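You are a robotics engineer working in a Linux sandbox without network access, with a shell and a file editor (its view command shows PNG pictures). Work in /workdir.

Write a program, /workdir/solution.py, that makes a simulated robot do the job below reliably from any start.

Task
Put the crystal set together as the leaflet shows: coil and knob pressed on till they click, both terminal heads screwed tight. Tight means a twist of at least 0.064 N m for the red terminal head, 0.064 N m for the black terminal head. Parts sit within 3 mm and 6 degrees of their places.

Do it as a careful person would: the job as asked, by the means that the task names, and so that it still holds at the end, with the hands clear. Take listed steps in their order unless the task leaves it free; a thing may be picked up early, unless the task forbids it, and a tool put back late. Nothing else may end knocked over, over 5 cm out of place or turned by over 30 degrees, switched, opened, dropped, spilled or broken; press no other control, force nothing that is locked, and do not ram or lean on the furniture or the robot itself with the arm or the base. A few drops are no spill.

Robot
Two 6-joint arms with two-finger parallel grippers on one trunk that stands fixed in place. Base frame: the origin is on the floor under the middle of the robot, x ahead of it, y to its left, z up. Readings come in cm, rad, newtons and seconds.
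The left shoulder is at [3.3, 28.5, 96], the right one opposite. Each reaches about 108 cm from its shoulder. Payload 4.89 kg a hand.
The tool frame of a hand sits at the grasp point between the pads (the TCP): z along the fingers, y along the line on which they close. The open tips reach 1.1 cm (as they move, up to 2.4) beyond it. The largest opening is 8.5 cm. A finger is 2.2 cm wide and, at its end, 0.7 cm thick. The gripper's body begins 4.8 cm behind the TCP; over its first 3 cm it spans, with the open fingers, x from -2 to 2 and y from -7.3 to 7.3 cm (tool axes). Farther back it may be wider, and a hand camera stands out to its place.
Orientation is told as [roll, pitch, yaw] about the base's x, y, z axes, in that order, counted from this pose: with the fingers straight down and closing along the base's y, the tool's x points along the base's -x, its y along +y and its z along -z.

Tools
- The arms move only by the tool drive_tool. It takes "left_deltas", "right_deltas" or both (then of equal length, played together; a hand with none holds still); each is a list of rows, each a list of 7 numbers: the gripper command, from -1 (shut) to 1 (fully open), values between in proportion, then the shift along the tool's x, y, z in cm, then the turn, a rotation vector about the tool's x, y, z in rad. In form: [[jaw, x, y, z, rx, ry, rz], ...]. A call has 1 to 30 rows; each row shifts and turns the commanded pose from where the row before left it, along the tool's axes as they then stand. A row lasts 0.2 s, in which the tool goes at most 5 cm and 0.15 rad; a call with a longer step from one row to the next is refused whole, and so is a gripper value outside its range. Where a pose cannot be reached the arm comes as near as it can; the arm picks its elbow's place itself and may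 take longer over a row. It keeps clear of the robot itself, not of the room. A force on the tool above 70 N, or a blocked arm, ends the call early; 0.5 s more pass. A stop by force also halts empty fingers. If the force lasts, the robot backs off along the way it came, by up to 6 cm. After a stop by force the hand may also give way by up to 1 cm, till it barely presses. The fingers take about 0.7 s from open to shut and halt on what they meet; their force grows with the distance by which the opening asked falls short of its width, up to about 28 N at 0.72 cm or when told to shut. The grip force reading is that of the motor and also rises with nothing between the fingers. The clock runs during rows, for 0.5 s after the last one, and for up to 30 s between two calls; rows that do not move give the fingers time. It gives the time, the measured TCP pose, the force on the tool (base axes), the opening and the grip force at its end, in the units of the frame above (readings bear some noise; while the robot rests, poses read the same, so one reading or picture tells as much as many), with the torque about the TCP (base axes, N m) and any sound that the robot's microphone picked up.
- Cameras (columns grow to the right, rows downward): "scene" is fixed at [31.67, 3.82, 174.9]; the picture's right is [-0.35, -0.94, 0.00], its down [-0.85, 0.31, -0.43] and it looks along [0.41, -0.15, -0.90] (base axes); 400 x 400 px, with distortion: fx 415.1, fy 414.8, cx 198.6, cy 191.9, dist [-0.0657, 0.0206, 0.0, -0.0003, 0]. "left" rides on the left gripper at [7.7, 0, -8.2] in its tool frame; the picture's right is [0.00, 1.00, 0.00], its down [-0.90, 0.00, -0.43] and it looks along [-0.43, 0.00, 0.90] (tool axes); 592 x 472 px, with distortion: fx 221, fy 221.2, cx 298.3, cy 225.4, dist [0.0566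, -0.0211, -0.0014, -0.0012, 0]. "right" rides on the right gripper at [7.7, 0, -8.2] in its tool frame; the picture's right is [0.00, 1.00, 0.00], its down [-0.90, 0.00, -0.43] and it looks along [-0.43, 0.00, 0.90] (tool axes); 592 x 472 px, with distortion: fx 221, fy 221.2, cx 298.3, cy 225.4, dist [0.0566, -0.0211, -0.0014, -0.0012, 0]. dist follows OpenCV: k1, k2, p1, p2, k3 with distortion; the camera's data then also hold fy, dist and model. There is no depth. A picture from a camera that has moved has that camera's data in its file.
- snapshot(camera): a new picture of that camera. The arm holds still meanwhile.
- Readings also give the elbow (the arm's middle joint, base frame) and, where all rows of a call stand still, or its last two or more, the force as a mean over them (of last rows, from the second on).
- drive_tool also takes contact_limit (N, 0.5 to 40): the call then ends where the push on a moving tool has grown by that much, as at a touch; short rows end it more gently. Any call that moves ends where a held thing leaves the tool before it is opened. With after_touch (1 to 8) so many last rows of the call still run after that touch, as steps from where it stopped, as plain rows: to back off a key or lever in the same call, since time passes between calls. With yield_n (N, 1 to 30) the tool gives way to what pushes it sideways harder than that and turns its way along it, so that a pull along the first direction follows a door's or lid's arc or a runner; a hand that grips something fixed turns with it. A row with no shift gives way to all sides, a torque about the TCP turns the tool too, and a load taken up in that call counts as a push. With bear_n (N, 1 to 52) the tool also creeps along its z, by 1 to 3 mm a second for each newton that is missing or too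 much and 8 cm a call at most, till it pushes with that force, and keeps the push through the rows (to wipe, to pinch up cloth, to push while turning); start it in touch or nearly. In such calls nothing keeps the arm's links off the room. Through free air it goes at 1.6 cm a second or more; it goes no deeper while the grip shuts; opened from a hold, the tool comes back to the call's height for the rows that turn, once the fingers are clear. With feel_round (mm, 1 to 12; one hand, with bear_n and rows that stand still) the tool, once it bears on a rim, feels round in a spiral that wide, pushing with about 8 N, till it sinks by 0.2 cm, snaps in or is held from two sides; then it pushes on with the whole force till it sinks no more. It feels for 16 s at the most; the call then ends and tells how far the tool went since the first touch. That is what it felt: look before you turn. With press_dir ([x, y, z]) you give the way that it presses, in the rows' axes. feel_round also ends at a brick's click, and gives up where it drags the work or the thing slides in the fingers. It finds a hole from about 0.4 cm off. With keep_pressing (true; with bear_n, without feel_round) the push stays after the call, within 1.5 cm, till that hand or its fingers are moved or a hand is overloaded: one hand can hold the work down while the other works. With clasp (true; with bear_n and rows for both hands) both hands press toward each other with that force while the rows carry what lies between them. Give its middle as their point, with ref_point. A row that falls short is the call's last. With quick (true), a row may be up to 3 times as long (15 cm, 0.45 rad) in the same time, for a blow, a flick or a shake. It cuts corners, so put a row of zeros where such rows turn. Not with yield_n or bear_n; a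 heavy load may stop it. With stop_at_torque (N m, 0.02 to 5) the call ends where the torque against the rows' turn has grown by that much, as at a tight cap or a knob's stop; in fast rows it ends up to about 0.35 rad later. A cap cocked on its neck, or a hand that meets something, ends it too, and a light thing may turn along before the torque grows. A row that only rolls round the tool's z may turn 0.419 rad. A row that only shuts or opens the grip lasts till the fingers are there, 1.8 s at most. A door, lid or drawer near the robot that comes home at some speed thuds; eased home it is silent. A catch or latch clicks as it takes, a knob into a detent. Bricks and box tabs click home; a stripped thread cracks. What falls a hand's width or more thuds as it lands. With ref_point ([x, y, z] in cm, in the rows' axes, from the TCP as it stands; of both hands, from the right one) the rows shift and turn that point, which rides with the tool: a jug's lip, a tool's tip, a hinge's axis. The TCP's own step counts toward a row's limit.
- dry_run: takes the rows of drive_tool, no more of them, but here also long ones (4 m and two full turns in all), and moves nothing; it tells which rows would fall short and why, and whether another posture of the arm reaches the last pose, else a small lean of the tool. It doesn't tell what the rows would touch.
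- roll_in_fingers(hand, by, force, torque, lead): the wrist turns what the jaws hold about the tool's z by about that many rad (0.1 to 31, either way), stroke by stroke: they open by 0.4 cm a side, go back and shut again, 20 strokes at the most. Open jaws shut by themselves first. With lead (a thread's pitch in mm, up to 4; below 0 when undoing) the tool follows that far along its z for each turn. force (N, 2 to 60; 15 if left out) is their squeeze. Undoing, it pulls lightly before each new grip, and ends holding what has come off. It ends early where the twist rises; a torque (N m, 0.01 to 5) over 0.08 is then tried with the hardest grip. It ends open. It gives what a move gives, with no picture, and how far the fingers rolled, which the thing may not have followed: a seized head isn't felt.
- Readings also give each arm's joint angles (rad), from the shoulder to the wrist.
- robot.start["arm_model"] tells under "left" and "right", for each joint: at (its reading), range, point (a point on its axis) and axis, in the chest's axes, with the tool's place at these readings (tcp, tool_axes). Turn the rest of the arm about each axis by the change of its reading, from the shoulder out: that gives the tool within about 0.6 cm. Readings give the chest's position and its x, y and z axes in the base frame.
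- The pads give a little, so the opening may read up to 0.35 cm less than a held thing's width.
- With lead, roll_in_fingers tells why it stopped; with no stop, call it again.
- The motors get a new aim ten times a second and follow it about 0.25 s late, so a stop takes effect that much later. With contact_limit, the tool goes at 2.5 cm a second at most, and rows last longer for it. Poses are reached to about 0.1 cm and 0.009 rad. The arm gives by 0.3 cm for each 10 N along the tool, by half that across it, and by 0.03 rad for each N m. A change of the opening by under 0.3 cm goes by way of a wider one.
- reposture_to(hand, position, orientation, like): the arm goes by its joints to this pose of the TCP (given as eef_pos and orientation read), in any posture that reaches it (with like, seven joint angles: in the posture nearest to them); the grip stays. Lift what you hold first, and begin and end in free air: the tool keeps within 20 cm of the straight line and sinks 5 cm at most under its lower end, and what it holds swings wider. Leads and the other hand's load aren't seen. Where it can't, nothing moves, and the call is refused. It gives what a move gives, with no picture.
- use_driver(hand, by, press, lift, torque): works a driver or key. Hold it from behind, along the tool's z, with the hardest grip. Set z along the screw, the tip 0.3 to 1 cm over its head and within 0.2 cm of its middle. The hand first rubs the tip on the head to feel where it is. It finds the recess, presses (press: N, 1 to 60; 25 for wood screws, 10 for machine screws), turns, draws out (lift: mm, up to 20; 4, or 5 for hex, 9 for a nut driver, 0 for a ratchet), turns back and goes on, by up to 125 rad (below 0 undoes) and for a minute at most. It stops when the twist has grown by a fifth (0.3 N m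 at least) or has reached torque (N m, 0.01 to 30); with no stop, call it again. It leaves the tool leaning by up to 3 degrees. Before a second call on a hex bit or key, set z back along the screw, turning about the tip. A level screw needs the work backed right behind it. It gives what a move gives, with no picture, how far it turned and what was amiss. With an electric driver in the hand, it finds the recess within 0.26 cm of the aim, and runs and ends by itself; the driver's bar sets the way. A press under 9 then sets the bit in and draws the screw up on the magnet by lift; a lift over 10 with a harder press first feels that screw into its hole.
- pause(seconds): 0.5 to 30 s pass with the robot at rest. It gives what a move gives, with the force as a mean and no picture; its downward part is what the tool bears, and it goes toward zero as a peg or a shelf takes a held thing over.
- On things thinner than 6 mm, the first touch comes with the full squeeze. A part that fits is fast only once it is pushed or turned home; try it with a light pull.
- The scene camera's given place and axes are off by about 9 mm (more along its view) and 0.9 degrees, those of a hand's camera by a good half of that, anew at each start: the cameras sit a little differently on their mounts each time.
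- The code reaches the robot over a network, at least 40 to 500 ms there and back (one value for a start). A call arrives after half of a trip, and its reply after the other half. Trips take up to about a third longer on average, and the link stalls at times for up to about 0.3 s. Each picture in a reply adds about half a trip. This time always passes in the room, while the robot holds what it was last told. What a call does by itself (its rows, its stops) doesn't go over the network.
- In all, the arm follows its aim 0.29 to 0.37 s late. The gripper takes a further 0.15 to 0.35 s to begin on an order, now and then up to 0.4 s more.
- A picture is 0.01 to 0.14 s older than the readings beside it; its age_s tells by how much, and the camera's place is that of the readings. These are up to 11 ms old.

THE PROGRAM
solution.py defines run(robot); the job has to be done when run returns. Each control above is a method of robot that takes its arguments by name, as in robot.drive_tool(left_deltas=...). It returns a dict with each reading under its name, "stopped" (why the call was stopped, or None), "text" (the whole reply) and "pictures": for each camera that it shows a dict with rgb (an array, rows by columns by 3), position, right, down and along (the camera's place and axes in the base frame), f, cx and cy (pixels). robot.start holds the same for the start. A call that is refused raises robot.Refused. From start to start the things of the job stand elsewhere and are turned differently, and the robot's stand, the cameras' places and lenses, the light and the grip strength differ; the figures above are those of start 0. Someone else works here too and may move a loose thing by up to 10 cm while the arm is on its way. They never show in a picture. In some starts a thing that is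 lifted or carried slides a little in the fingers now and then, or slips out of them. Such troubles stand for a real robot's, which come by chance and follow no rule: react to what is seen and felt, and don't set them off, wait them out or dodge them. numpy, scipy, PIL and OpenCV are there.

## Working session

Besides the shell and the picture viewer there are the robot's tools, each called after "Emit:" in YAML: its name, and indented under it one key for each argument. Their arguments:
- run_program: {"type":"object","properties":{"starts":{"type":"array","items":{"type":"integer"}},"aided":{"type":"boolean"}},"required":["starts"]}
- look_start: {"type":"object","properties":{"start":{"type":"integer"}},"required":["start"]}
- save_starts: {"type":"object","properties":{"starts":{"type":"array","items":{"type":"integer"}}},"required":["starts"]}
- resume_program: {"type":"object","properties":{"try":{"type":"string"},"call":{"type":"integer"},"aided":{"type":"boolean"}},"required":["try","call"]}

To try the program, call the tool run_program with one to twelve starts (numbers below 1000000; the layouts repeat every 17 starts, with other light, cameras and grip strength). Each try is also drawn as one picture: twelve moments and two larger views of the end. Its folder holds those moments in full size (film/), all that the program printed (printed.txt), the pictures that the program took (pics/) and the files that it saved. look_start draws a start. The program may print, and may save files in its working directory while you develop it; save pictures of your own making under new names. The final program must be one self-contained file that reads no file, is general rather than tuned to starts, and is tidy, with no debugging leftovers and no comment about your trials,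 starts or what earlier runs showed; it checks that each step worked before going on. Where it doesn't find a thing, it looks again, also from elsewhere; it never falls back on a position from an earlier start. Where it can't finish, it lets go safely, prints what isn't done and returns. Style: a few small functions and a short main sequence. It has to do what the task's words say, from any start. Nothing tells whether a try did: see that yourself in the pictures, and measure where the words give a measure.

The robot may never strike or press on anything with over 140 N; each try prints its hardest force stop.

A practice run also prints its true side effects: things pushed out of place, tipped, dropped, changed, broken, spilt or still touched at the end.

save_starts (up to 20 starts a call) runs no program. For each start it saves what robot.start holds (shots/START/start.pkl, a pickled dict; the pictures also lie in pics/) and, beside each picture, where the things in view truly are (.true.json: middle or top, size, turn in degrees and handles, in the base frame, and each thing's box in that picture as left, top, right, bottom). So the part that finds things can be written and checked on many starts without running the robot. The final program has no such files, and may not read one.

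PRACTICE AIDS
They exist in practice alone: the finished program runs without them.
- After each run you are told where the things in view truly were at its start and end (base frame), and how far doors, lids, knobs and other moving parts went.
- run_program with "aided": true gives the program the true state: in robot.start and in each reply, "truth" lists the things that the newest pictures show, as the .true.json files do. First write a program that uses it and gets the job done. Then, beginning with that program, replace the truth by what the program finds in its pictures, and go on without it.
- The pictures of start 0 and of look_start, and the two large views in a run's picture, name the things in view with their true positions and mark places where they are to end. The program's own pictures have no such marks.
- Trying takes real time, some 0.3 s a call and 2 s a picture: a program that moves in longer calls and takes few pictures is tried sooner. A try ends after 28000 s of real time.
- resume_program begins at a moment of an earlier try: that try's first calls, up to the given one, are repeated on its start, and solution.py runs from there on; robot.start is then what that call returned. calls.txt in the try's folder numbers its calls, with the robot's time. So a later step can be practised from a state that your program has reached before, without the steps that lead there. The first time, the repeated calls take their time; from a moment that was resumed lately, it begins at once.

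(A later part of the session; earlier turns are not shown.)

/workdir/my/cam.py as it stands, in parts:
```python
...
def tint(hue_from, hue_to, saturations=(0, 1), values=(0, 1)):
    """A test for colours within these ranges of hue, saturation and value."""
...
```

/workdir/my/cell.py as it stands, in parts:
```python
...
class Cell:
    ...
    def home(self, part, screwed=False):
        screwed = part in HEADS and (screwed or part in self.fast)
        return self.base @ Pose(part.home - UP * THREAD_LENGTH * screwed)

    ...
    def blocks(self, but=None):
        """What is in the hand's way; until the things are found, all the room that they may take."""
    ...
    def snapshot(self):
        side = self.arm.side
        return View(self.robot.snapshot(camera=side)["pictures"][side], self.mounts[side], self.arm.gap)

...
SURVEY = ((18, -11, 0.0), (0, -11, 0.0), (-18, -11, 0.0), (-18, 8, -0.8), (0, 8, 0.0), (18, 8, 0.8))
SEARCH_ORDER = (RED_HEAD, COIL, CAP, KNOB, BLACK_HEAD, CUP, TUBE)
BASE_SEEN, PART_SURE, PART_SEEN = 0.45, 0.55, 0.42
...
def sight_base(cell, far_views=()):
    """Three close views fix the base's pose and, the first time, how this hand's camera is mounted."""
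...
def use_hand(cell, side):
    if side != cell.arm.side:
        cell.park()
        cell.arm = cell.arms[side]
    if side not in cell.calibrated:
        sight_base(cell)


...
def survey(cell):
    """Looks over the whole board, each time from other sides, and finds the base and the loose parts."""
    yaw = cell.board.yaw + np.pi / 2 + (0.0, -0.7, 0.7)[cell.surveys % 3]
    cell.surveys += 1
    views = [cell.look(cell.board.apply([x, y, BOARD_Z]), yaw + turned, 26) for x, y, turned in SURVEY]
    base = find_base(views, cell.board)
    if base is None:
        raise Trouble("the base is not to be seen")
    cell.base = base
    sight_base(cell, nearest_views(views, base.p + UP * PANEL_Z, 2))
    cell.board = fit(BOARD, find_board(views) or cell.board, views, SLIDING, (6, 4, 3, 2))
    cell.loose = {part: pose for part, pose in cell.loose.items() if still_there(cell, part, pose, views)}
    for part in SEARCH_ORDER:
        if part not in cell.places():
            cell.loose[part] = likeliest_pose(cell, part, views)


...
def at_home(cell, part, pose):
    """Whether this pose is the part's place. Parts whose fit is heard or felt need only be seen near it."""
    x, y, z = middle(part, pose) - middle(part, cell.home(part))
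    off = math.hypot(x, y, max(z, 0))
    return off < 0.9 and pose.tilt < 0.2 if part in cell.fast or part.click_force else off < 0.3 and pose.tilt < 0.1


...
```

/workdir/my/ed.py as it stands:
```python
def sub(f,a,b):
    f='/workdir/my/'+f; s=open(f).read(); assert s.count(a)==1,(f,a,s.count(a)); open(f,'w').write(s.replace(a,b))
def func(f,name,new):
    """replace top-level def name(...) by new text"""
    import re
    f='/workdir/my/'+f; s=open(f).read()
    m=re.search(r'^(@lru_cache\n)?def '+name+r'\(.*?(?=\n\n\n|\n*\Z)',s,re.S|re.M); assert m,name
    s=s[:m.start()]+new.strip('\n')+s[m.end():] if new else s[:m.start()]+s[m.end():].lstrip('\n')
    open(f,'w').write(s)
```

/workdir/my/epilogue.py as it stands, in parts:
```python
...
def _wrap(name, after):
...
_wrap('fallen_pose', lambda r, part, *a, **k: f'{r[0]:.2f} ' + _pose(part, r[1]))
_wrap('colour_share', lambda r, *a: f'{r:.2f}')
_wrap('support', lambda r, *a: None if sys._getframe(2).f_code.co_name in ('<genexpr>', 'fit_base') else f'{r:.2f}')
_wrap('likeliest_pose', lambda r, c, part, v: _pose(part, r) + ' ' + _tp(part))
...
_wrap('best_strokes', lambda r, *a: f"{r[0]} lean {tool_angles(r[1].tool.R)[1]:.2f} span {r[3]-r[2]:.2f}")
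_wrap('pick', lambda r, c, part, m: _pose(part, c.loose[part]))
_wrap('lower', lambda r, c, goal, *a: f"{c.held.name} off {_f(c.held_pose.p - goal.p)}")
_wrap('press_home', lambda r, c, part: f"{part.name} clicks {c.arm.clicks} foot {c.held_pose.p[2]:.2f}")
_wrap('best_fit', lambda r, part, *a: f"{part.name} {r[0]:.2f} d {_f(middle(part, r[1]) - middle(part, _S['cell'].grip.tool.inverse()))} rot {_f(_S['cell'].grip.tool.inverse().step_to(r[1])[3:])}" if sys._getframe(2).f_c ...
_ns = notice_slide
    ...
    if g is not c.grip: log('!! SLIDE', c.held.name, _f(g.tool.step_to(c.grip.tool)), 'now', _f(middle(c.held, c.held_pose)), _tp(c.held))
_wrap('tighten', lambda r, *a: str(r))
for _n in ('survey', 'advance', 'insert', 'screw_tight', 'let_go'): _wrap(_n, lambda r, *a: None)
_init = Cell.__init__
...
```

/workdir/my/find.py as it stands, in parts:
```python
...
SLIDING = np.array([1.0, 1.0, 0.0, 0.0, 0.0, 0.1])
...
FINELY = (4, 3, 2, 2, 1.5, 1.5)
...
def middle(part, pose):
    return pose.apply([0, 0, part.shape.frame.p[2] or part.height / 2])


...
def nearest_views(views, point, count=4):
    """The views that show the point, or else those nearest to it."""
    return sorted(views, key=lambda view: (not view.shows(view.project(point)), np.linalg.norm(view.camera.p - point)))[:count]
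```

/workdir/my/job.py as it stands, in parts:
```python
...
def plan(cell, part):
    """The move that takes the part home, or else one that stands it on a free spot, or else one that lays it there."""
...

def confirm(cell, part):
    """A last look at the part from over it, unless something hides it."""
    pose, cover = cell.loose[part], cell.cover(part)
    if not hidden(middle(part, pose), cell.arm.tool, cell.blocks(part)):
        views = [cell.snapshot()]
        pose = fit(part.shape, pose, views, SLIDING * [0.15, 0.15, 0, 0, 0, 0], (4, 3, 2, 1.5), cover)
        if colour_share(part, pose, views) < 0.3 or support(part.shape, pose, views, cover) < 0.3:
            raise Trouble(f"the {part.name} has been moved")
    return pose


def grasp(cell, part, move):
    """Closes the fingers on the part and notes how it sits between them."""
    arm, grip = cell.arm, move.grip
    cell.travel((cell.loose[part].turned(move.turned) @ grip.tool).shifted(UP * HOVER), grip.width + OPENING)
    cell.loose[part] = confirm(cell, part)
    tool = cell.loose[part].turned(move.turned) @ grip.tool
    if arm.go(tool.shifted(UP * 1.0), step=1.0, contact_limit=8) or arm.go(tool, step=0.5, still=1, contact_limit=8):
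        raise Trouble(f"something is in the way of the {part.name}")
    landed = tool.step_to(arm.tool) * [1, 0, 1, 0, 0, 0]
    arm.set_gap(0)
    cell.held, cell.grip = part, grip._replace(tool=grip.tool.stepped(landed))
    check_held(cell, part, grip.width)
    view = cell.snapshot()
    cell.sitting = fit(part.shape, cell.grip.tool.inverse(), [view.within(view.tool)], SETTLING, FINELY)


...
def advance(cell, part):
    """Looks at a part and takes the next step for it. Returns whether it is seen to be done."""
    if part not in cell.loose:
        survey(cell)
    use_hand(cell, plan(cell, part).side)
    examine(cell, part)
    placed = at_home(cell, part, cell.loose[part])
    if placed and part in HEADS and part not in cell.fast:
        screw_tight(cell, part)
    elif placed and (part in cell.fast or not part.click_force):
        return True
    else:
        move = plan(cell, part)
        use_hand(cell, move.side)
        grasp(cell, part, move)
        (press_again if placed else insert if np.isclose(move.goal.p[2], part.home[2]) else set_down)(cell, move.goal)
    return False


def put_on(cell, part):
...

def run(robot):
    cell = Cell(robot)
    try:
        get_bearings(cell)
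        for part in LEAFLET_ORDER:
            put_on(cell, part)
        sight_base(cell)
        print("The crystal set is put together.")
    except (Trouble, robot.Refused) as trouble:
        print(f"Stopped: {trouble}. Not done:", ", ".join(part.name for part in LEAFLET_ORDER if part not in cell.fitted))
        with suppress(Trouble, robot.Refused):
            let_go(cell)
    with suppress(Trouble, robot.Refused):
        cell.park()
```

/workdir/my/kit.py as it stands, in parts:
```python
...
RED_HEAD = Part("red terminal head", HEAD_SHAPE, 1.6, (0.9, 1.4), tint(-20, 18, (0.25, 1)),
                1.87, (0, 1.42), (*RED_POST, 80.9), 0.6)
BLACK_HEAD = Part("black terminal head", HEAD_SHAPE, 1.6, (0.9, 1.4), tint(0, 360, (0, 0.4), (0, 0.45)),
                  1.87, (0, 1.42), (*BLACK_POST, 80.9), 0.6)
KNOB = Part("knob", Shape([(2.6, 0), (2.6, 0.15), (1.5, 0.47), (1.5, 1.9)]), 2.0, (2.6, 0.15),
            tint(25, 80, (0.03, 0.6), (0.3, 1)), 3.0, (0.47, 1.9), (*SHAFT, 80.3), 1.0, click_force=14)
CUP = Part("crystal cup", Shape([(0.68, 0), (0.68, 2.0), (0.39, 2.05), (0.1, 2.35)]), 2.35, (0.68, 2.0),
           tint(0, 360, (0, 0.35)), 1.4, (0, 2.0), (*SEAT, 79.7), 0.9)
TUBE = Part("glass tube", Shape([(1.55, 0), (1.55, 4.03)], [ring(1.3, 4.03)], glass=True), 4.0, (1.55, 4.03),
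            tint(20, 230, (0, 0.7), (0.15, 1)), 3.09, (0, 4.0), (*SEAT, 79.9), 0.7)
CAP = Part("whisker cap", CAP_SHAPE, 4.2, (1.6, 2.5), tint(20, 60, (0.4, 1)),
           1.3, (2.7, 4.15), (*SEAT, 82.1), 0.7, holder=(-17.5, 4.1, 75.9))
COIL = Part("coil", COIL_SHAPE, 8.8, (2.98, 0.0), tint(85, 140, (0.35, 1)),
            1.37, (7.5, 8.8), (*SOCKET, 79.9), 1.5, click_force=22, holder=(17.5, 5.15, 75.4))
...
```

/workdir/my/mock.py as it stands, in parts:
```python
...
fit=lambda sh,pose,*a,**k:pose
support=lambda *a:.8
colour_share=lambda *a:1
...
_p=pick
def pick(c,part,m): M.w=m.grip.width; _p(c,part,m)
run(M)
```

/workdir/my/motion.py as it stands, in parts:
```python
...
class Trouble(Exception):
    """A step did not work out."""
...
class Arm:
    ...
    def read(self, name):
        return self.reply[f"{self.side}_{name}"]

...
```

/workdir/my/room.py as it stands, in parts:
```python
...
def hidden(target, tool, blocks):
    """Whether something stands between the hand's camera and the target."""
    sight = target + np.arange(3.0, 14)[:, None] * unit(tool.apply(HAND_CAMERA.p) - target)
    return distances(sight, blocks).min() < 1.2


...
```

View /workdir/my/v.png

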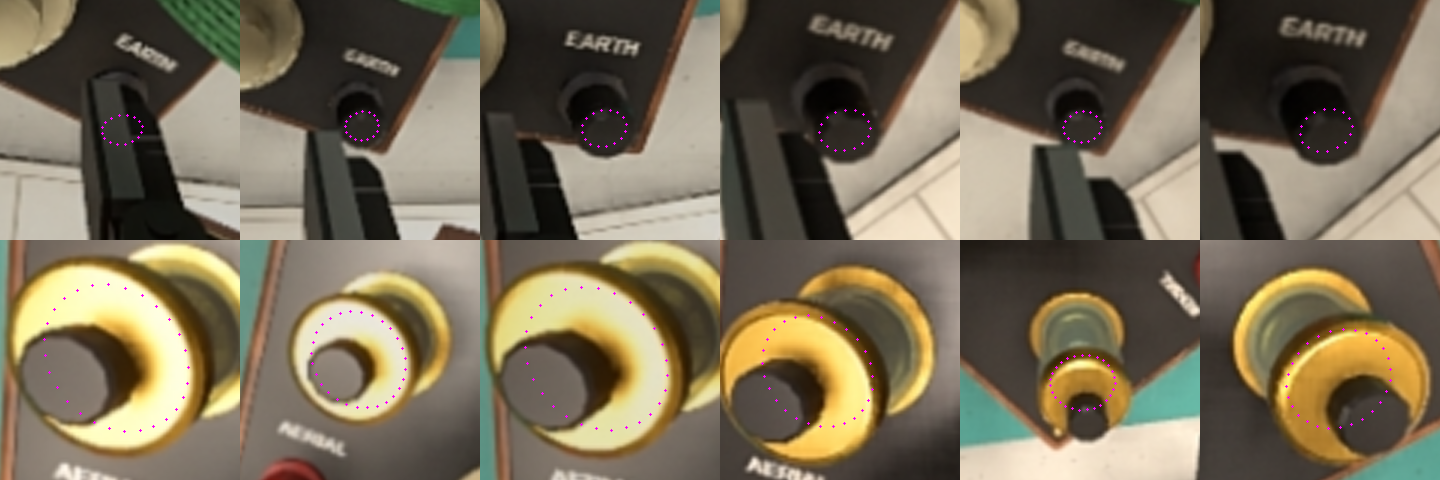

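```bash
cd /workdir && cat > /tmp/ed3.py <<'EOF'
exec(open('/workdir/my/ed.py').read())
sub('kit.py','tint(20, 60, (0.4, 1)),','tint(20, 65, (0.12, 1), (0.25, 1)),')
sub('cell.py','(RED_HEAD, COIL, CAP, KNOB, BLACK_HEAD, CUP, TUBE)','(RED_HEAD, COIL, KNOB, CAP, BLACK_HEAD, CUP, TUBE)')
sub('job.py','''    use_hand(cell, plan(cell, part).side)
    examine''','''    if not at_home(cell, part, cell.loose[part]):
        use_hand(cell, plan(cell, part).side)
    examine''')
sub('job.py','''def run(robot):''','''def look_over(cell):
    """Looks at the whole set. Returns the parts that no longer show in their places; the cup is hidden by then."""
    views = sight_base(cell)
    doubtful = [part for part in cell.fitted if part is not CUP and resight(cell, part, cell.home(part), views)[0] < 0.3]
    for part in doubtful:
        cell.fitted.remove(part)
        cell.loose[part] = cell.home(part)
    return doubtful


def run(robot):''')
sub('job.py','''        sight_base(cell)
        print("The''','''        for part in look_over(cell):
            put_on(cell, part)
        print("The''')
func('cell.py','still_there','''
def resight(cell, part, pose, views):
    """How well the views bear out the part's edges and its colour close to this pose, and its pose there."""
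    cover = cell.cover(part)
    pose = fit(part.shape, pose, views, SLIDING * [0.2, 0.2, 0, 0, 0, 0.2], FINELY, cover)
    return support(part.shape, pose, views, cover), colour_share(part, pose, views), pose


def still_there(cell, part, pose, views):
    edges, colour, _ = resight(cell, part, pose, nearest_views(views, pose.p))
    return edges > PART_SEEN and colour > 0.4
''')
func('job.py','confirm','''
def confirm(cell, part):
    """A last look at the part from over it, unless something hides it."""
    if not hidden(middle(part, cell.loose[part]), cell.arm.tool, cell.blocks(part)):
        edges, colour, cell.loose[part] = resight(cell, part, cell.loose[part], [cell.snapshot()])
        if min(edges, colour) < 0.3:
            raise Trouble(f"the {part.name} has been moved")
''')
sub('job.py','    cell.loose[part] = confirm(cell, part)\n','    confirm(cell, part)\n')
sub('cell.py','SLIDING * [0.2, 0.2, 0, 0, 0, 0.2]','SLIDING * [0.2, 0.2, 0, 0, 0, 0]')
s=open('/workdir/my/epilogue.py').read()
s=s.replace("_wrap('pick',","_wrap('grasp',").replace("_wrap('press_home', lambda r, c, part: f\"{part.name} clicks","_wrap('press_home', lambda r, c: f\"{c.held.name} clicks")
s=''.join(l for l in s.splitlines(True) if not l.startswith("_wrap('best_fit'"))
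s=s.replace("_wrap('tighten'","_wrap('resight', lambda r, c, part, *a: f'{part.name} {r[0]:.2f} {r[1]:.2f}')\n_wrap('tighten'")
s=s.replace("_wrap('colour_share', lambda r, *a: f'{r:.2f}')","_wrap('colour_share', lambda r, *a: None if sys._getframe(2).f_code.co_name == 'resight' else f'{r:.2f}')")
s=s.replace("('<genexpr>', 'fit_base')","('<genexpr>', 'fit_base', 'resight', 'notice_slide')")
s=s.replace("'insert', 'screw_tight', 'let_go')","'insert', 'screw_tight', 'let_go', 'confirm')")
open('/workdir/my/epilogue.py','w').write(s)
s=open('/workdir/my/mock.py').read()
s=s.replace("_p=pick\ndef pick(","_p=grasp\ndef grasp(")
open('/workdir/my/mock.py','w').write(s)
EOF
python3 /tmp/ed3.py; my/build.sh dev; python3 my/mock.py 46; python3 my/mock.py 39; cat my/t_survey.py my/t2.py; nproc
```

```text
1442 ../solution.py
The crystal set is put together.
time 510.39999999998906 calls 308 cpu 50
The crystal set is put together.
time 686.0000000000108 calls 398 cpu 49
exec(open('my/t_plan.py').read().split('for i in sorted')[0])
for i in [int(a) for a in sys.argv[1:]] or sorted(data.dirs()):
    d=data.load(i,View); c=Cell(R); c.mounts=d['mounts']; c.board=Pose(*d['board']); T=d['truth']
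    Q=[e['view'] for e in d['log'] if e['cam']=='right' and e['tag'] in('survey','base')]
    c.look=lambda *a:Q.pop(0)
    t0=time.time(); survey(c)
    tb=T['teal job board']
    s=f"{i} {time.time()-t0:.0f}s board {(c.board.p[:2]-tb['centre'][:2]).round(1)} {wrap(2*(c.board.yaw-math.radians(tb['yaw'])))/2*57.3:.1f} base {(c.base.p[:2]-T['crystal set']['centre'][:2]).round(2)} "
    for n,p in N.items(): s+=f"{np.linalg.norm(middle(p,c.loose[p])[:2]-T[n]['centre'][:2]):.2f} "
    s+=f"coil yaw {wrap(2*(c.loose[COIL].yaw-math.radians(T['green ring coil']['yaw'])))/2*57.3:.0f} holder {c.board.inverse().apply(T['green ring coil']['centre'])[:2].round(1)}"
    print(s,flush=True)
exec(open('my/t_plan.py').read().split('for i in sorted')[0])
def setup(i):
    d=data.loadc(i,View,Pose); c=Cell(R); c.board=d['board']; c.base=d['base']['right']
    for n,p in N.items():
        t=d['truth'][n]; c.loose[p]=Pose([*t['centre'][:2],t['foot_top_z'][0]],turn('z',math.radians(t['yaw'])))
    return d,c
if __name__=='__main__':
  d,c=setup(38)
  for p,q in c.loose.items(): print(p.name,q.p,c.board.inverse().apply(q.p).round(1))
  print(c.base.p,c.base.yaw,c.board.inverse().apply(c.base.p))
  B=c.blocks(BLACK_HEAD)
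  for side in SHOULDER:
    for g in grips(BLACK_HEAD):
        r=[(clearances(side,c.loose[BLACK_HEAD].turned(t)@g.tool,3.07,B)) for t in TURNS if reaches(side,(c.loose[BLACK_HEAD].turned(t)@g.tool).shifted(UP*HOVER))]
        if r: b=max(r,key=np.min); print(side,tool_angles(g.tool.R).round(1),len(r),b.min().round(2),b.argmin())
  d,c=setup(48)
  for h in HEADS:
    pose=Pose(c.home(h,True).p); print(pose.p,c.board.inverse().apply(pose.p))
    for side,lean in product(SHOULDER,LEANS[:5]):
        grip = next(grip for grip in grips(h) if np.allclose(grip.tool.R, tool_axes(0, lean)))
        s=''
        for a in np.arange(-np.pi,np.pi,np.pi/24):
            t=pose.turned(a)@grip.tool; cl=clearances(side,t,3.07,c.blocks(h))
            s+='.' if not reaches(side,t) else '#' if cl.min()>.4 else chr(97+cl.argmin())
        print(side[0],lean,s)
2
```

```bash
cd /workdir && timeout 550 python3 my/t_plan.py
```

```text
34 0 r0.0(3.4) Sr0.0/5.6 | r0.2(5.1) Sl0.0/5.8 | r0.2(4.2) | r0.0(4.4) | r0.0(1.7) | r0.0(2.7) | r0.4(1.0) 15s
35 1 l0.4(5.5) Sl0.4/2.2 | l0.0(3.6) Sl0.0/4.6 | l0.2(3.2) | l0.2(5.2) | l0.2(1.7) | l0.2(3.0) | l-0.6(1.9) 13s
36 2 r-0.2(4.5) Sr0.0/5.6 | r-0.2(5.7) Sr0.0/5.6 | r0.0(2.8) | r0.0(4.4) | r0.2(1.7) | r0.0(2.7) | r0.2(0.5) 12s
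37 3 r0.2(3.8) Sr0.0/5.6 | r0.0(3.6) Sr0.0/5.6 | r0.0(2.8) | r0.2(5.8) | r0.2(1.9) | r0.2(3.5) | r0.4R0.0(1.1) 14s
38 4 r0.2(4.0) Sr0.2/2.7 | FAIL Sr0.7/2.4 | r0.2(3.2) | r0.0(4.6) | r0.0(1.5) | r0.0(2.6) | r0.2(0.4) 14s
39 5 l0.4(5.9) Sl0.6/1.8 | l0.4(7.1) Sl0.0/4.6 | l0.2(3.2) | l0.2(5.2) | l0.2(1.8) | l0.2(3.5) | r0.7R-0.2(3.1) 15s
40 6 l0.0(4.7) Sl0.0/5.6 | l0.0(3.5) Sl0.0/5.6 | l0.2(3.6) | l0.2(5.6) | l0.0(1.6) | l0.0(2.7) | l0.6(1.2) 12s
41 7 r0.2(3.8) Sr0.0/5.6 | l0.4(5.6) Sl0.6/2.0 | l0.2(3.2) | l0.0(4.6) | l0.0(1.7) | l0.0(2.7) | l-0.8(3.5) 10s
42 8 r0.0(3.5) Sr0.0/5.6 | r0.0(3.4) Sr0.0/5.8 | r0.0(2.9) | r0.0(5.3) | r0.0(1.5) | r0.0(2.7) | r0.2R0.0(1.0) 13s
43 9 r0.0(3.4) Sr0.0/5.8 | r0.2(6.0) Sl0.0/5.6 | l0.2(3.5) | l0.2(5.8) | l0.0(1.5) | l0.0(2.6) | r0.4(1.7) 11s
44 10 r0.0(3.4) Sr0.0/5.6 | r-0.2(3.8) Sr0.0/5.8 | r-0.4(4.8) | r0.0(4.4) | r-0.2(1.7) | r0.0(2.6) | r0.0(0.2) 10s
45 11 r0.2(3.8) Sl0.0/5.8 | l0.0(3.5) Sl0.0/5.8 | r0.4(7.0) | r0.2(4.9) | r0.2(1.6) | r0.2(3.0) | r0.4(0.6) 13s
46 12 r0.0(3.4) Sr0.0/5.6 | r0.2(4.2) Sr0.0/5.6 | r0.0(2.9) | r0.2(5.3) | r0.2(1.7) | r0.0(2.7) | r0.2R0.0(0.6) 10s
47 13 r0.2(4.2) Sl0.0/5.8 | l0.2(4.4) Sl0.6/2.1 | l0.2(3.2) | l0.0(4.4) | l0.0(1.5) | l0.0(2.7) | l0.4(0.7) 15s
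48 14 l0.4(6.1) Sl0.6/2.0 | l0.2(4.3) Sl0.6/1.4 | r0.6(5.9) | r0.2(5.5) | r0.4(2.2) | r0.4(3.6) | r0.6R0.0(1.8) 15s
49 15 r0.7(7.0) Sl0.0/5.6 | l0.0(3.4) Sl0.0/5.6 | l-0.2(4.0) | l0.0(4.9) | l0.2(1.8) | l0.2(3.0) | l0.4(0.6) 10s
50 16 r0.0(3.5) Sr0.0/5.6 | r0.4(4.5) Sr0.0/5.6 | r0.0(2.9) | r0.0(4.4) | r0.2(1.7) | r0.0(2.6) | r0.4(0.7) 12s
```

```bash
cd /workdir && (timeout 560 python3 my/t_survey.py 34 35 36 37 38 39 40 41 > /tmp/s1.txt 2>&1 & timeout 560 python3 my/t_survey.py 42 43 44 45 46 47 48 49 50 > /tmp/s2.txt 2>&1; wait); cat /tmp/s1.txt /tmp/s2.txt
```

```text
34 61s board [-0.  -0.2] -0.4 base [0.1  0.01] 0.10 0.08 0.13 0.08 0.07 0.07 0.09 coil yaw -0 holder [17.4  5.1]
35 57s board [-0.  -0.2] -0.0 base [-0.04 -0.01] 0.03 0.10 0.04 0.12 0.07 0.07 0.06 coil yaw 0 holder [17.4  5.1]
36 61s board [-0.1 -0.2] 0.2 base [-0.04 -0.03] 0.12 0.04 0.07 0.01 0.07 0.07 0.05 coil yaw 0 holder [17.5  5.2]
37 61s board [-0.1 -0.1] -0.1 base [-0.04  0.02] 0.09 0.19 0.11 0.11 0.09 0.07 0.11 coil yaw -0 holder [17.6  5.2]
38 63s board [-0.  -0.1] 0.0 base [-0.    0.02] 0.06 0.01 0.07 0.08 0.01 0.10 0.05 coil yaw 0 holder [17.5  5.2]
39 64s board [-0.2  0. ] -0.1 base [-0.04  0.01] 0.04 0.12 0.11 0.11 0.03 0.07 0.04 coil yaw 0 holder [17.6  5.2]
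40 64s board [-0.2  0. ] -0.1 base [-0.02  0.05] 0.02 0.06 0.09 0.10 0.09 0.01 0.05 coil yaw -0 holder [17.6  5.1]
41 63s board [-0.1  0.1] 0.1 base [-0.02  0.11] 0.19 0.16 0.11 0.10 0.02 0.07 0.14 coil yaw 0 holder [17.7  5. ]
42 61s board [-0.1 -0. ] 0.3 base [-0.1   0.02] 0.12 0.08 0.13 0.13 0.13 0.05 0.07 coil yaw -0 holder [17.6  5. ]
43 92s board [-0.1 -0. ] 0.5 base [-0.02  0.07] 0.07 0.07 0.07 0.04 0.07 0.11 0.11 coil yaw 1 holder [17.5  5.2]
44 95s board [-0.1 -0.1] 0.2 base [-0.   -0.02] 0.09 0.11 0.10 0.03 0.08 0.02 0.06 coil yaw 0 holder [17.5  5.1]
45 64s board [-0.1 -0.1] -0.4 base [ 0.03 -0.04] 0.03 0.04 0.12 0.10 0.04 0.08 0.03 coil yaw 0 holder [17.5  5.2]
46 65s board [-0.  -0.2] -0.0 base [-0.08 -0.05] 0.14 0.13 0.10 0.06 0.12 0.05 0.15 coil yaw -0 holder [17.4  5.3]
47 63s board [-0.1 -0.2] 0.0 base [-0.07 -0.11] 0.05 0.06 0.06 0.06 0.08 0.09 0.06 coil yaw 0 holder [17.5  5.2]
48 64s board [-0.1 -0.1] 0.3 base [ 0.06 -0.05] 0.09 0.11 0.07 0.10 0.14 0.09 0.17 coil yaw 1 holder [17.5  5.1]
```

Emit:
run_program:
  starts: [65,66,67,77,78,73,72,70,68,69,75,79]
  aided: true

```text
start 65: the program ran to its end; ended at 1017 s after 485 calls; force stops 0; side effects: none; picture: runs/019_start65/film.png
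truly, at the start (base frame, cm): crystal set middle [90.3, 8.7, 78.3], turned 91.0 degrees; crystal cup middle [83.9, -17.8, 76.3], turned 128.0 degrees; glass tube middle [56.7, 13.1, 77.1], turned -101.0 degrees; whisker cap middle [74.2, 19.6, 78.0], turned -47.0 degrees; green ring coil middle [98.9, -5.1, 79.8], turned -47.0 degrees; cream skirted knob middle [92.4, -16.3, 76.1], turned -167.0 degrees; red terminal head middle [73.1, 25.1, 75.9], turned 24.0 degrees; black terminal head middle [61.9, 9.8, 75.9], turned 76.0 degrees; blue t-shirt middle [55.5, 39.6, 78.8]; wash basket middle [54.4, 37.5, 76.5], turned -135.0 degrees
truly, at the end (base frame, cm): crystal set middle [90.1, 8.8, 78.3], turned 90.0 degrees; glass tube middle [88.3, 3.6, 81.9], turned 171.0 degrees; whisker cap middle [88.3, 3.6, 84.2], turned -61.0 degrees; green ring coil middle [86.3, 12.6, 84.3], turned -90.0 degrees; cream skirted knob middle [92.9, 9.6, 81.3], turned -151.0 degrees; red terminal head middle [94.4, 2.0, 81.2], turned 86.0 degrees; black terminal head middle [94.5, 15.6, 81.2], turned 93.0 degrees; blue t-shirt middle [55.5, 39.6, 78.8]; wash basket middle [54.4, 37.5, 76.5], turned -135.0 degrees
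The crystal set is put together.
time 1016.8 calls 485 cpu 147

start 66: the program ran to its end; ended at 804 s after 319 calls; force stops 0; side effects: none; picture: runs/019_start66/film.png
truly, at the start (base frame, cm): crystal set middle [86.0, 13.4, 78.3], turned -131.0 degrees; crystal cup middle [77.1, -0.1, 76.3], turned 21.0 degrees; glass tube middle [66.6, 35.6, 77.1], turned -135.0 degrees; whisker cap middle [68.2, 27.2, 78.0], turned -45.0 degrees; green ring coil middle [93.7, 3.2, 79.8], turned -45.0 degrees; cream skirted knob middle [72.1, -7.5, 75.7], turned -71.0 degrees; red terminal head middle [88.2, 1.1, 75.9], turned -167.0 degrees; black terminal head middle [64.8, 14.9, 75.9], turned -27.0 degrees; blue t-shirt middle [48.4, 46.7, 78.8]; wash basket middle [47.4, 44.5, 76.5], turned -135.0 degrees; teal job board middle [77.8, 12.0, 75.8], turned -45.0 degrees; yellow duster middle [70.0, 62.0, 75.8]; crystal set leaflet middle [103.9, 36.2, 87.3], turned -41.0 degrees
truly, at the end (base frame, cm): crystal set middle [85.9, 13.4, 78.3], turned -131.0 degrees; crystal cup middle [90.7, 16.1, 80.9], turned -3.0 degrees; glass tube middle [90.6, 16.1, 81.9], turned 109.0 degrees; whisker cap middle [90.6, 16.2, 84.2], turned -57.0 degrees; green ring coil middle [86.3, 8.0, 84.3], turned 49.0 degrees; cream skirted knob middle [83.3, 14.6, 81.3], turned -38.0 degrees; red terminal head middle [87.0, 21.4, 81.2], turned 137.0 degrees; black terminal head middle [78.1, 11.1, 81.2], turned -21.0 degrees; blue t-shirt middle [48.4, 46.7, 78.8]; wash basket middle [47.4, 44.5, 76.5], turned -135.0 degrees
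The crystal set is put together.
time 803.5 calls 319 cpu 180

start 67: the program ran to its end; ended at 833 s after 384 calls; force stops 0; side effects: none; picture: runs/019_start67/film.png
truly, at the start (base frame, cm): crystal set middle [74.6, -13.5, 78.3], turned -134.0 degrees; crystal cup middle [52.9, -3.8, 76.3], turned -174.0 degrees; glass tube middle [79.2, 10.6, 77.1], turned -155.0 degrees; whisker cap middle [68.5, 6.9, 78.0], turned -44.0 degrees; green ring coil middle [94.4, -16.6, 79.8], turned -44.0 degrees; cream skirted knob middle [87.9, -20.3, 76.1], turned -27.0 degrees; red terminal head middle [86.2, -32.2, 75.9], turned -162.0 degrees; black terminal head middle [94.8, -3.2, 75.9], turned 67.0 degrees; blue t-shirt middle [48.4, 25.5, 78.8]; wash basket middle [47.4, 23.3, 76.5], turned -135.0 degrees; teal job board middle [78.3, -8.1, 75.8], turned -44.0 degrees
truly, at the end (base frame, cm): crystal set middle [74.5, -13.6, 78.3], turned -133.0 degrees; crystal cup middle [79.4, -11.1, 80.9], turned 163.0 degrees; glass tube middle [79.4, -11.1, 81.9], turned 159.0 degrees; whisker cap middle [79.4, -11.1, 84.2], turned -59.0 degrees; green ring coil middle [74.6, -19.0, 84.3], turned 47.0 degrees; cream skirted knob middle [71.9, -12.3, 81.3], turned -11.0 degrees; red terminal head middle [76.0, -5.7, 81.2], turned -79.0 degrees; black terminal head middle [66.7, -15.5, 81.2], turned 55.0 degrees; blue t-shirt middle [48.4, 25.5, 78.8]
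Trying again: the arm stopped on its way (stopped in row 1 (right hand): the held thing left the tool; the commanded pose is now the measured one).
Trying again: the black terminal head is not where it was expected.
Trying again: no hand can take the glass tube.
The crystal set is put together.
time 833.4 calls 384 cpu 261

start 77: the program ran to its end; ended at 742 s after 320 calls; force stops 0; side effects: none; picture: runs/019_start77/film.png
truly, at the start (base frame, cm): crystal set middle [80.6, 0.0, 78.3], turned 64.0 degrees; crystal cup middle [59.1, -9.8, 75.3], turned -151.0 degrees; glass tube middle [67.8, -13.9, 77.1], turned -100.0 degrees; whisker cap middle [66.9, 12.7, 78.0], turned -47.0 degrees; green ring coil middle [91.8, -12.0, 79.8], turned -47.0 degrees; cream skirted knob middle [73.9, -22.2, 76.1], turned -111.0 degrees; red terminal head middle [51.5, 0.4, 75.9], turned -66.0 degrees; black terminal head middle [95.3, -5.5, 75.9], turned 82.0 degrees; blue t-shirt middle [48.4, 32.6, 78.8]; teal job board middle [76.1, -2.8, 75.8], turned -47.0 degrees; wash basket middle [47.4, 30.4, 76.5], turned -135.0 degrees
truly, at the end (base frame, cm): crystal set middle [80.7, 0.1, 78.3], turned 63.0 degrees; glass tube middle [76.8, -3.7, 81.9], turned -81.0 degrees; whisker cap middle [76.8, -3.7, 84.2], turned -57.0 degrees; green ring coil middle [79.0, 5.2, 84.3], turned 63.0 degrees; cream skirted knob middle [83.6, -0.5, 81.3], turned -62.0 degrees; red terminal head middle [81.6, -8.0, 81.2], turned -77.0 degrees; black terminal head middle [87.7, 4.2, 81.2], turned 60.0 degrees; blue t-shirt middle [48.4, 32.6, 78.8]; wash basket middle [47.4, 30.4, 76.5], turned -135.0 degrees
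The crystal set is put together.
time 742.0 calls 320 cpu 184

start 78: the program ran to its end; ended at 619 s after 256 calls; force stops 0; side effects: none; picture: runs/019_start78/film.png
truly, at the start (base frame, cm): crystal set middle [56.7, -42.8, 78.3], turned 99.0 degrees; crystal cup middle [40.9, -42.6, 76.3], turned 11.0 degrees; glass tube middle [34.5, -50.6, 77.1], turned 114.0 degrees; whisker cap middle [52.5, -27.9, 78.0], turned -90.0 degrees; green ring coil middle [53.7, -62.9, 79.8], turned -90.0 degrees; cream skirted knob middle [30.6, -42.3, 75.7], turned 76.0 degrees; red terminal head middle [58.8, -23.1, 75.9], turned 179.0 degrees; black terminal head middle [33.1, -63.3, 75.9], turned 77.0 degrees; teal job board middle [48.6, -45.4, 75.8], turned -90.0 degrees; blue t-shirt middle [52.2, -1.2, 78.8]; wash basket middle [50.0, -2.0, 76.5], turned -180.0 degrees
truly, at the end (base frame, cm): crystal set middle [56.6, -42.8, 78.3], turned 99.0 degrees; crystal cup middle [40.9, -42.6, 76.3], turned 11.0 degrees; glass tube middle [34.5, -50.6, 77.1], turned 114.0 degrees; whisker cap middle [52.5, -27.9, 78.0], turned -90.0 degrees; green ring coil middle [53.7, -62.9, 79.8], turned -90.0 degrees; cream skirted knob middle [30.6, -42.3, 75.7], turned 76.0 degrees; red terminal head middle [62.1, -48.8, 81.2], turned -124.0 degrees; black terminal head middle [59.9, -35.4, 81.2], turned 115.0 degrees; teal job board middle [48.6, -45.4, 75.8], turned -90.0 degrees
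Trying again: the red terminal head has been moved.
Trying again: the arm stopped on its way (None).
Trying again: the arm stopped on its way (None).
Trying again: the arm stopped on its way (None).
Trying again: the arm stopped on its way (None).
Trying again: the arm stopped on its way (None).
Trying again: the arm stopped on its way (None).
Trying again: the arm stopped on its way (None).
Trying again: the arm stopped on its way (None).
Trying again: the arm stopped on its way (None).
Trying again: the arm stopped on its way (None).
Trying again: the arm stopped on its way (None).
Trying again: the arm stopped on its way (None).
Trying again: the arm stopped on its way (None).
Trying again: the arm stopped on its way (None).
Trying again: the arm stopped on its way (None).
Trying again: the arm stopped on its way (None).
Stopped: the knob could not be put on. Not done: knob, crystal cup, glass tube, whisker cap, coil
time 618.4 calls 256 cpu 154

start 73: the program ran to its end; ended at 993 s after 443 calls; force stops 0; side effects: none; picture: runs/019_start73/film.png
truly, at the start (base frame, cm): crystal set middle [90.8, 10.5, 78.3], turned 115.0 degrees; crystal cup middle [75.9, -8.1, 76.3], turned 129.0 degrees; glass tube middle [69.7, 10.2, 77.1], turned -35.0 degrees; whisker cap middle [75.2, 20.2, 78.0], turned -45.0 degrees; green ring coil middle [100.7, -3.8, 79.8], turned -45.0 degrees; cream skirted knob middle [77.4, 2.7, 76.1], turned 17.0 degrees; red terminal head middle [81.7, -9.9, 75.9], turned -60.0 degrees; black terminal head middle [81.7, -18.1, 74.9], turned 139.0 degrees; blue t-shirt middle [55.5, 39.6, 78.8]; wash basket middle [54.4, 37.5, 76.5], turned -135.0 degrees
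truly, at the end (base frame, cm): crystal set middle [90.6, 10.5, 78.3], turned 114.0 degrees; crystal cup middle [91.1, 5.0, 80.9], turned 139.0 degrees; glass tube middle [91.1, 5.0, 81.9], turned -40.0 degrees; whisker cap middle [91.1, 5.1, 84.2], turned -66.0 degrees; green ring coil middle [85.6, 12.4, 84.3], turned -66.0 degrees; cream skirted knob middle [92.8, 12.4, 81.3], turned 11.0 degrees; red terminal head middle [97.4, 6.2, 81.2], turned -50.0 degrees; black terminal head middle [91.8, 18.6, 81.2], turned -62.0 degrees; blue t-shirt middle [55.5, 39.6, 78.8]; wash basket middle [54.4, 37.5, 76.5], turned -135.0 degrees
Trying again: no hand can take the black terminal head.
The crystal set is put together.
time 992.9 calls 443 cpu 214

start 72: the program ran to its end; ended at 1023 s after 421 calls; force stops 0; side effects: none; picture: runs/019_start72/film.png
truly, at the start (base frame, cm): crystal set middle [82.6, 0.1, 78.3], turned 117.0 degrees; crystal cup middle [53.5, 7.9, 76.3], turned -95.0 degrees; glass tube middle [58.0, -9.8, 77.1], turned -94.0 degrees; whisker cap middle [64.7, 9.5, 78.0], turned -45.0 degrees; green ring coil middle [90.2, -14.5, 79.8], turned -45.0 degrees; cream skirted knob middle [75.6, -24.1, 76.1], turned 127.0 degrees; red terminal head middle [66.6, -25.3, 74.8], turned -26.0 degrees; black terminal head middle [55.9, 14.9, 75.9], turned 106.0 degrees; blue t-shirt middle [44.9, 29.0, 78.8]; wash basket middle [43.8, 26.9, 76.5], turned -135.0 degrees; teal job board middle [74.2, -5.7, 75.8], turned -45.0 degrees; yellow duster middle [66.5, 44.4, 75.8]
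truly, at the end (base frame, cm): crystal set middle [82.4, 0.4, 78.3], turned 115.0 degrees; crystal cup middle [82.9, -5.1, 80.9], turned -122.0 degrees; glass tube middle [82.8, -5.0, 81.9], turned -71.0 degrees; whisker cap middle [82.9, -5.1, 84.2], turned -65.0 degrees; green ring coil middle [77.3, 2.2, 84.3], turned -65.0 degrees; cream skirted knob middle [84.6, 2.3, 81.3], turned 152.0 degrees; red terminal head middle [89.2, -3.9, 81.2], turned -57.0 degrees; black terminal head middle [83.5, 8.4, 81.2], turned -5.0 degrees; blue t-shirt middle [44.9, 29.0, 78.8]
Trying again: the arm stopped on its way (stopped in row 11 (right hand): the held thing left the tool; the commanded pose is now the measured one).
The crystal set is put together.
time 1022.6 calls 421 cpu 164

start 70: the program ran to its end; ended at 719 s after 308 calls; force stops 0; side effects: none; picture: runs/019_start70/film.png
truly, at the start (base frame, cm): crystal set middle [68.5, -5.5, 78.3], turned -139.0 degrees; crystal cup middle [54.6, 14.1, 76.3], turned 32.0 degrees; glass tube middle [75.6, 16.3, 77.1], turned 26.0 degrees; whisker cap middle [63.6, 16.2, 78.0], turned -45.0 degrees; green ring coil middle [89.1, -7.7, 79.8], turned -45.0 degrees; cream skirted knob middle [80.6, -17.7, 76.1], turned 11.0 degrees; red terminal head middle [61.1, 20.7, 75.9], turned -95.0 degrees; black terminal head middle [93.4, -5.0, 75.9], turned 59.0 degrees; blue t-shirt middle [44.9, 36.1, 78.8]; crystal set leaflet middle [98.3, 27.8, 87.3], turned -45.0 degrees; yellow duster middle [66.5, 51.4, 75.8]; wash basket middle [43.8, 33.9, 76.5], turned -135.0 degrees; teal job board middle [73.2, 1.1, 75.8], turned -45.0 degrees
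truly, at the end (base frame, cm): crystal set middle [68.7, -5.5, 78.3], turned -139.0 degrees; crystal cup middle [73.8, -3.5, 80.9], turned 13.0 degrees; glass tube middle [73.8, -3.5, 81.9], turned 22.0 degrees; whisker cap middle [73.8, -3.5, 84.2], turned -49.0 degrees; green ring coil middle [68.3, -10.8, 84.3], turned 41.0 degrees; cream skirted knob middle [66.2, -3.9, 81.3], turned 21.0 degrees; red terminal head middle [71.0, 2.3, 81.2], turned -6.0 degrees; black terminal head middle [60.6, -6.6, 81.2], turned -141.0 degrees; blue t-shirt middle [44.9, 36.1, 78.8]; wash basket middle [43.8, 33.9, 76.5], turned -135.0 degrees
The crystal set is put together.
time 719.3 calls 308 cpu 134

start 68: the program ran to its end; ended at 735 s after 344 calls; force stops 0; side effects: none; picture: runs/019_start68/film.png
truly, at the start (base frame, cm): crystal set middle [79.4, 5.5, 78.3], turned 33.0 degrees; crystal cup middle [60.1, 13.5, 76.3], turned -116.0 degrees; glass tube middle [63.1, -14.1, 76.0], turned -86.0 degrees; whisker cap middle [67.4, 13.5, 78.0], turned -44.0 degrees; green ring coil middle [93.1, -10.3, 79.8], turned -44.0 degrees; cream skirted knob middle [87.0, -12.3, 76.1], turned -109.0 degrees; red terminal head middle [52.0, 0.7, 75.9], turned -41.0 degrees; black terminal head middle [61.7, 16.7, 75.9], turned 88.0 degrees; blue t-shirt middle [48.4, 32.6, 78.8]; wash basket middle [47.4, 30.4, 76.5], turned -135.0 degrees; yellow duster middle [70.0, 47.9, 75.8]; teal job board middle [77.1, -1.6, 75.8], turned -44.0 degrees
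truly, at the end (base frame, cm): crystal set middle [79.3, 5.3, 78.3], turned 33.0 degrees; crystal cup middle [73.9, 4.1, 80.9], turned -130.0 degrees; glass tube middle [73.9, 4.0, 81.9], turned -113.0 degrees; whisker cap middle [73.9, 4.1, 84.2], turned -58.0 degrees; green ring coil middle [80.4, 10.6, 84.3], turned 33.0 degrees; cream skirted knob middle [81.4, 3.4, 81.3], turned -64.0 degrees; red terminal head middle [75.9, -2.0, 81.2], turned -54.0 degrees; black terminal head middle [87.4, 5.3, 81.2], turned 16.0 degrees; blue t-shirt middle [48.4, 32.6, 78.8]; wash basket middle [47.4, 30.4, 76.5], turned -135.0 degrees
Trying again: the knob has been moved.
The crystal set is put together.
time 735.0 calls 344 cpu 178

start 69: the program ran to its end; ended at 884 s after 363 calls; force stops 0; side effects: none; picture: runs/019_start69/film.png
truly, at the start (base frame, cm): crystal set middle [87.8, 15.3, 78.3], turned 129.0 degrees; crystal cup middle [56.9, 6.9, 75.2], turned -150.0 degrees; glass tube middle [58.3, 17.3, 77.1], turned 170.0 degrees; whisker cap middle [71.8, 23.7, 78.0], turned -45.0 degrees; green ring coil middle [97.2, -0.4, 79.8], turned -45.0 degrees; cream skirted knob middle [78.4, -11.7, 76.1], turned -161.0 degrees; red terminal head middle [78.0, 7.8, 75.9], turned 109.0 degrees; black terminal head middle [81.2, 3.5, 75.9], turned 62.0 degrees; blue t-shirt middle [51.9, 43.2, 78.8]; wash basket middle [50.9, 41.0, 76.5], turned -135.0 degrees; crystal set leaflet middle [96.9, 36.7, 87.3], turned -46.0 degrees; yellow duster middle [73.6, 58.5, 75.8]; teal job board middle [81.3, 8.5, 75.8], turned -45.0 degrees
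truly, at the end (base frame, cm): crystal set middle [87.7, 15.5, 78.3], turned 128.0 degrees; crystal cup middle [89.5, 10.3, 80.9], turned -21.0 degrees; glass tube middle [89.5, 10.3, 81.9], turned 163.0 degrees; whisker cap middle [89.5, 10.4, 84.2], turned -52.0 degrees; green ring coil middle [82.4, 16.1, 84.3], turned -52.0 degrees; cream skirted knob middle [89.4, 17.8, 81.3], turned -138.0 degrees; red terminal head middle [95.3, 12.8, 81.2], turned 102.0 degrees; black terminal head middle [87.0, 23.6, 81.2], turned 40.0 degrees; blue t-shirt middle [51.9, 43.2, 78.8]; wash basket middle [50.9, 41.0, 76.5], turned -135.0 degrees
The crystal set is put together.
time 884.1 calls 363 cpu 143

start 75: the program ran to its end; ended at 902 s after 397 calls; force stops 0; side effects: none; picture: runs/019_start75/film.png
truly, at the start (base frame, cm): crystal set middle [89.0, 8.9, 78.3], turned 25.0 degrees; crystal cup middle [80.7, -1.5, 76.3], turned -128.0 degrees; glass tube middle [58.8, 13.8, 77.1], turned -31.0 degrees; whisker cap middle [75.3, 20.2, 78.0], turned -45.0 degrees; green ring coil middle [100.8, -3.9, 79.8], turned -45.0 degrees; cream skirted knob middle [65.7, 1.2, 76.1], turned -77.0 degrees; red terminal head middle [92.2, -17.7, 75.9], turned -133.0 degrees; black terminal head middle [84.5, 24.4, 75.9], turned -168.0 degrees; blue t-shirt middle [55.5, 39.6, 78.8]; wash basket middle [54.4, 37.5, 76.5], turned -135.0 degrees
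truly, at the end (base frame, cm): crystal set middle [88.9, 9.1, 78.3], turned 25.0 degrees; crystal cup middle [83.4, 8.6, 80.9], turned 169.0 degrees; glass tube middle [83.4, 8.6, 81.9], turned -51.0 degrees; whisker cap middle [83.4, 8.6, 84.2], turned -65.0 degrees; green ring coil middle [90.8, 14.1, 84.3], turned 25.0 degrees; cream skirted knob middle [90.8, 6.9, 81.3], turned -68.0 degrees; red terminal head middle [84.5, 2.2, 81.2], turned -105.0 degrees; black terminal head middle [96.9, 7.9, 81.2], turned 112.0 degrees; blue t-shirt middle [55.5, 39.6, 78.8]; wash basket middle [54.4, 37.5, 76.5], turned -135.0 degrees
Trying again: the arm stopped on its way (stopped in row 8 (left hand): the held thing left the tool; the commanded pose is now the measured one).
The crystal set is put together.
time 901.8 calls 397 cpu 167

start 79: the program ran to its end; ended at 732 s after 336 calls; force stops 0; side effects: none; picture: runs/019_start79/film.png
truly, at the start (base frame, cm): crystal set middle [80.0, 0.5, 78.3], turned -143.0 degrees; crystal cup middle [59.4, -19.2, 75.2], turned 71.0 degrees; glass tube middle [73.2, -20.7, 77.1], turned 42.0 degrees; whisker cap middle [68.6, 7.9, 78.0], turned -45.0 degrees; green ring coil middle [94.0, -16.2, 79.8], turned -45.0 degrees; cream skirted knob middle [99.0, -12.6, 76.1], turned -99.0 degrees; red terminal head middle [62.3, -4.5, 75.9], turned 115.0 degrees; black terminal head middle [70.0, -10.1, 75.9], turned -18.0 degrees; blue t-shirt middle [48.4, 25.5, 78.8]; wash basket middle [47.4, 23.3, 76.5], turned -135.0 degrees; yellow duster middle [70.0, 40.8, 75.8]
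truly, at the end (base frame, cm): crystal set middle [80.0, 0.5, 78.3], turned -143.0 degrees; crystal cup middle [85.2, 2.2, 80.9], turned 78.0 degrees; glass tube middle [85.1, 2.2, 81.9], turned 63.0 degrees; whisker cap middle [85.2, 2.2, 84.2], turned -57.0 degrees; green ring coil middle [79.2, -4.8, 84.3], turned 37.0 degrees; cream skirted knob middle [77.6, 2.3, 81.3], turned -124.0 degrees; red terminal head middle [82.8, 8.1, 81.2], turned 126.0 degrees; black terminal head middle [71.9, 0.0, 81.2], turned -66.0 degrees; blue t-shirt middle [48.4, 25.5, 78.8]
Trying again: the arm stopped on its way (stopped in row 1 (right hand): the held thing left the tool; the commanded pose is now the measured one).
The crystal set is put together.
time 731.5 calls 336 cpu 151
```

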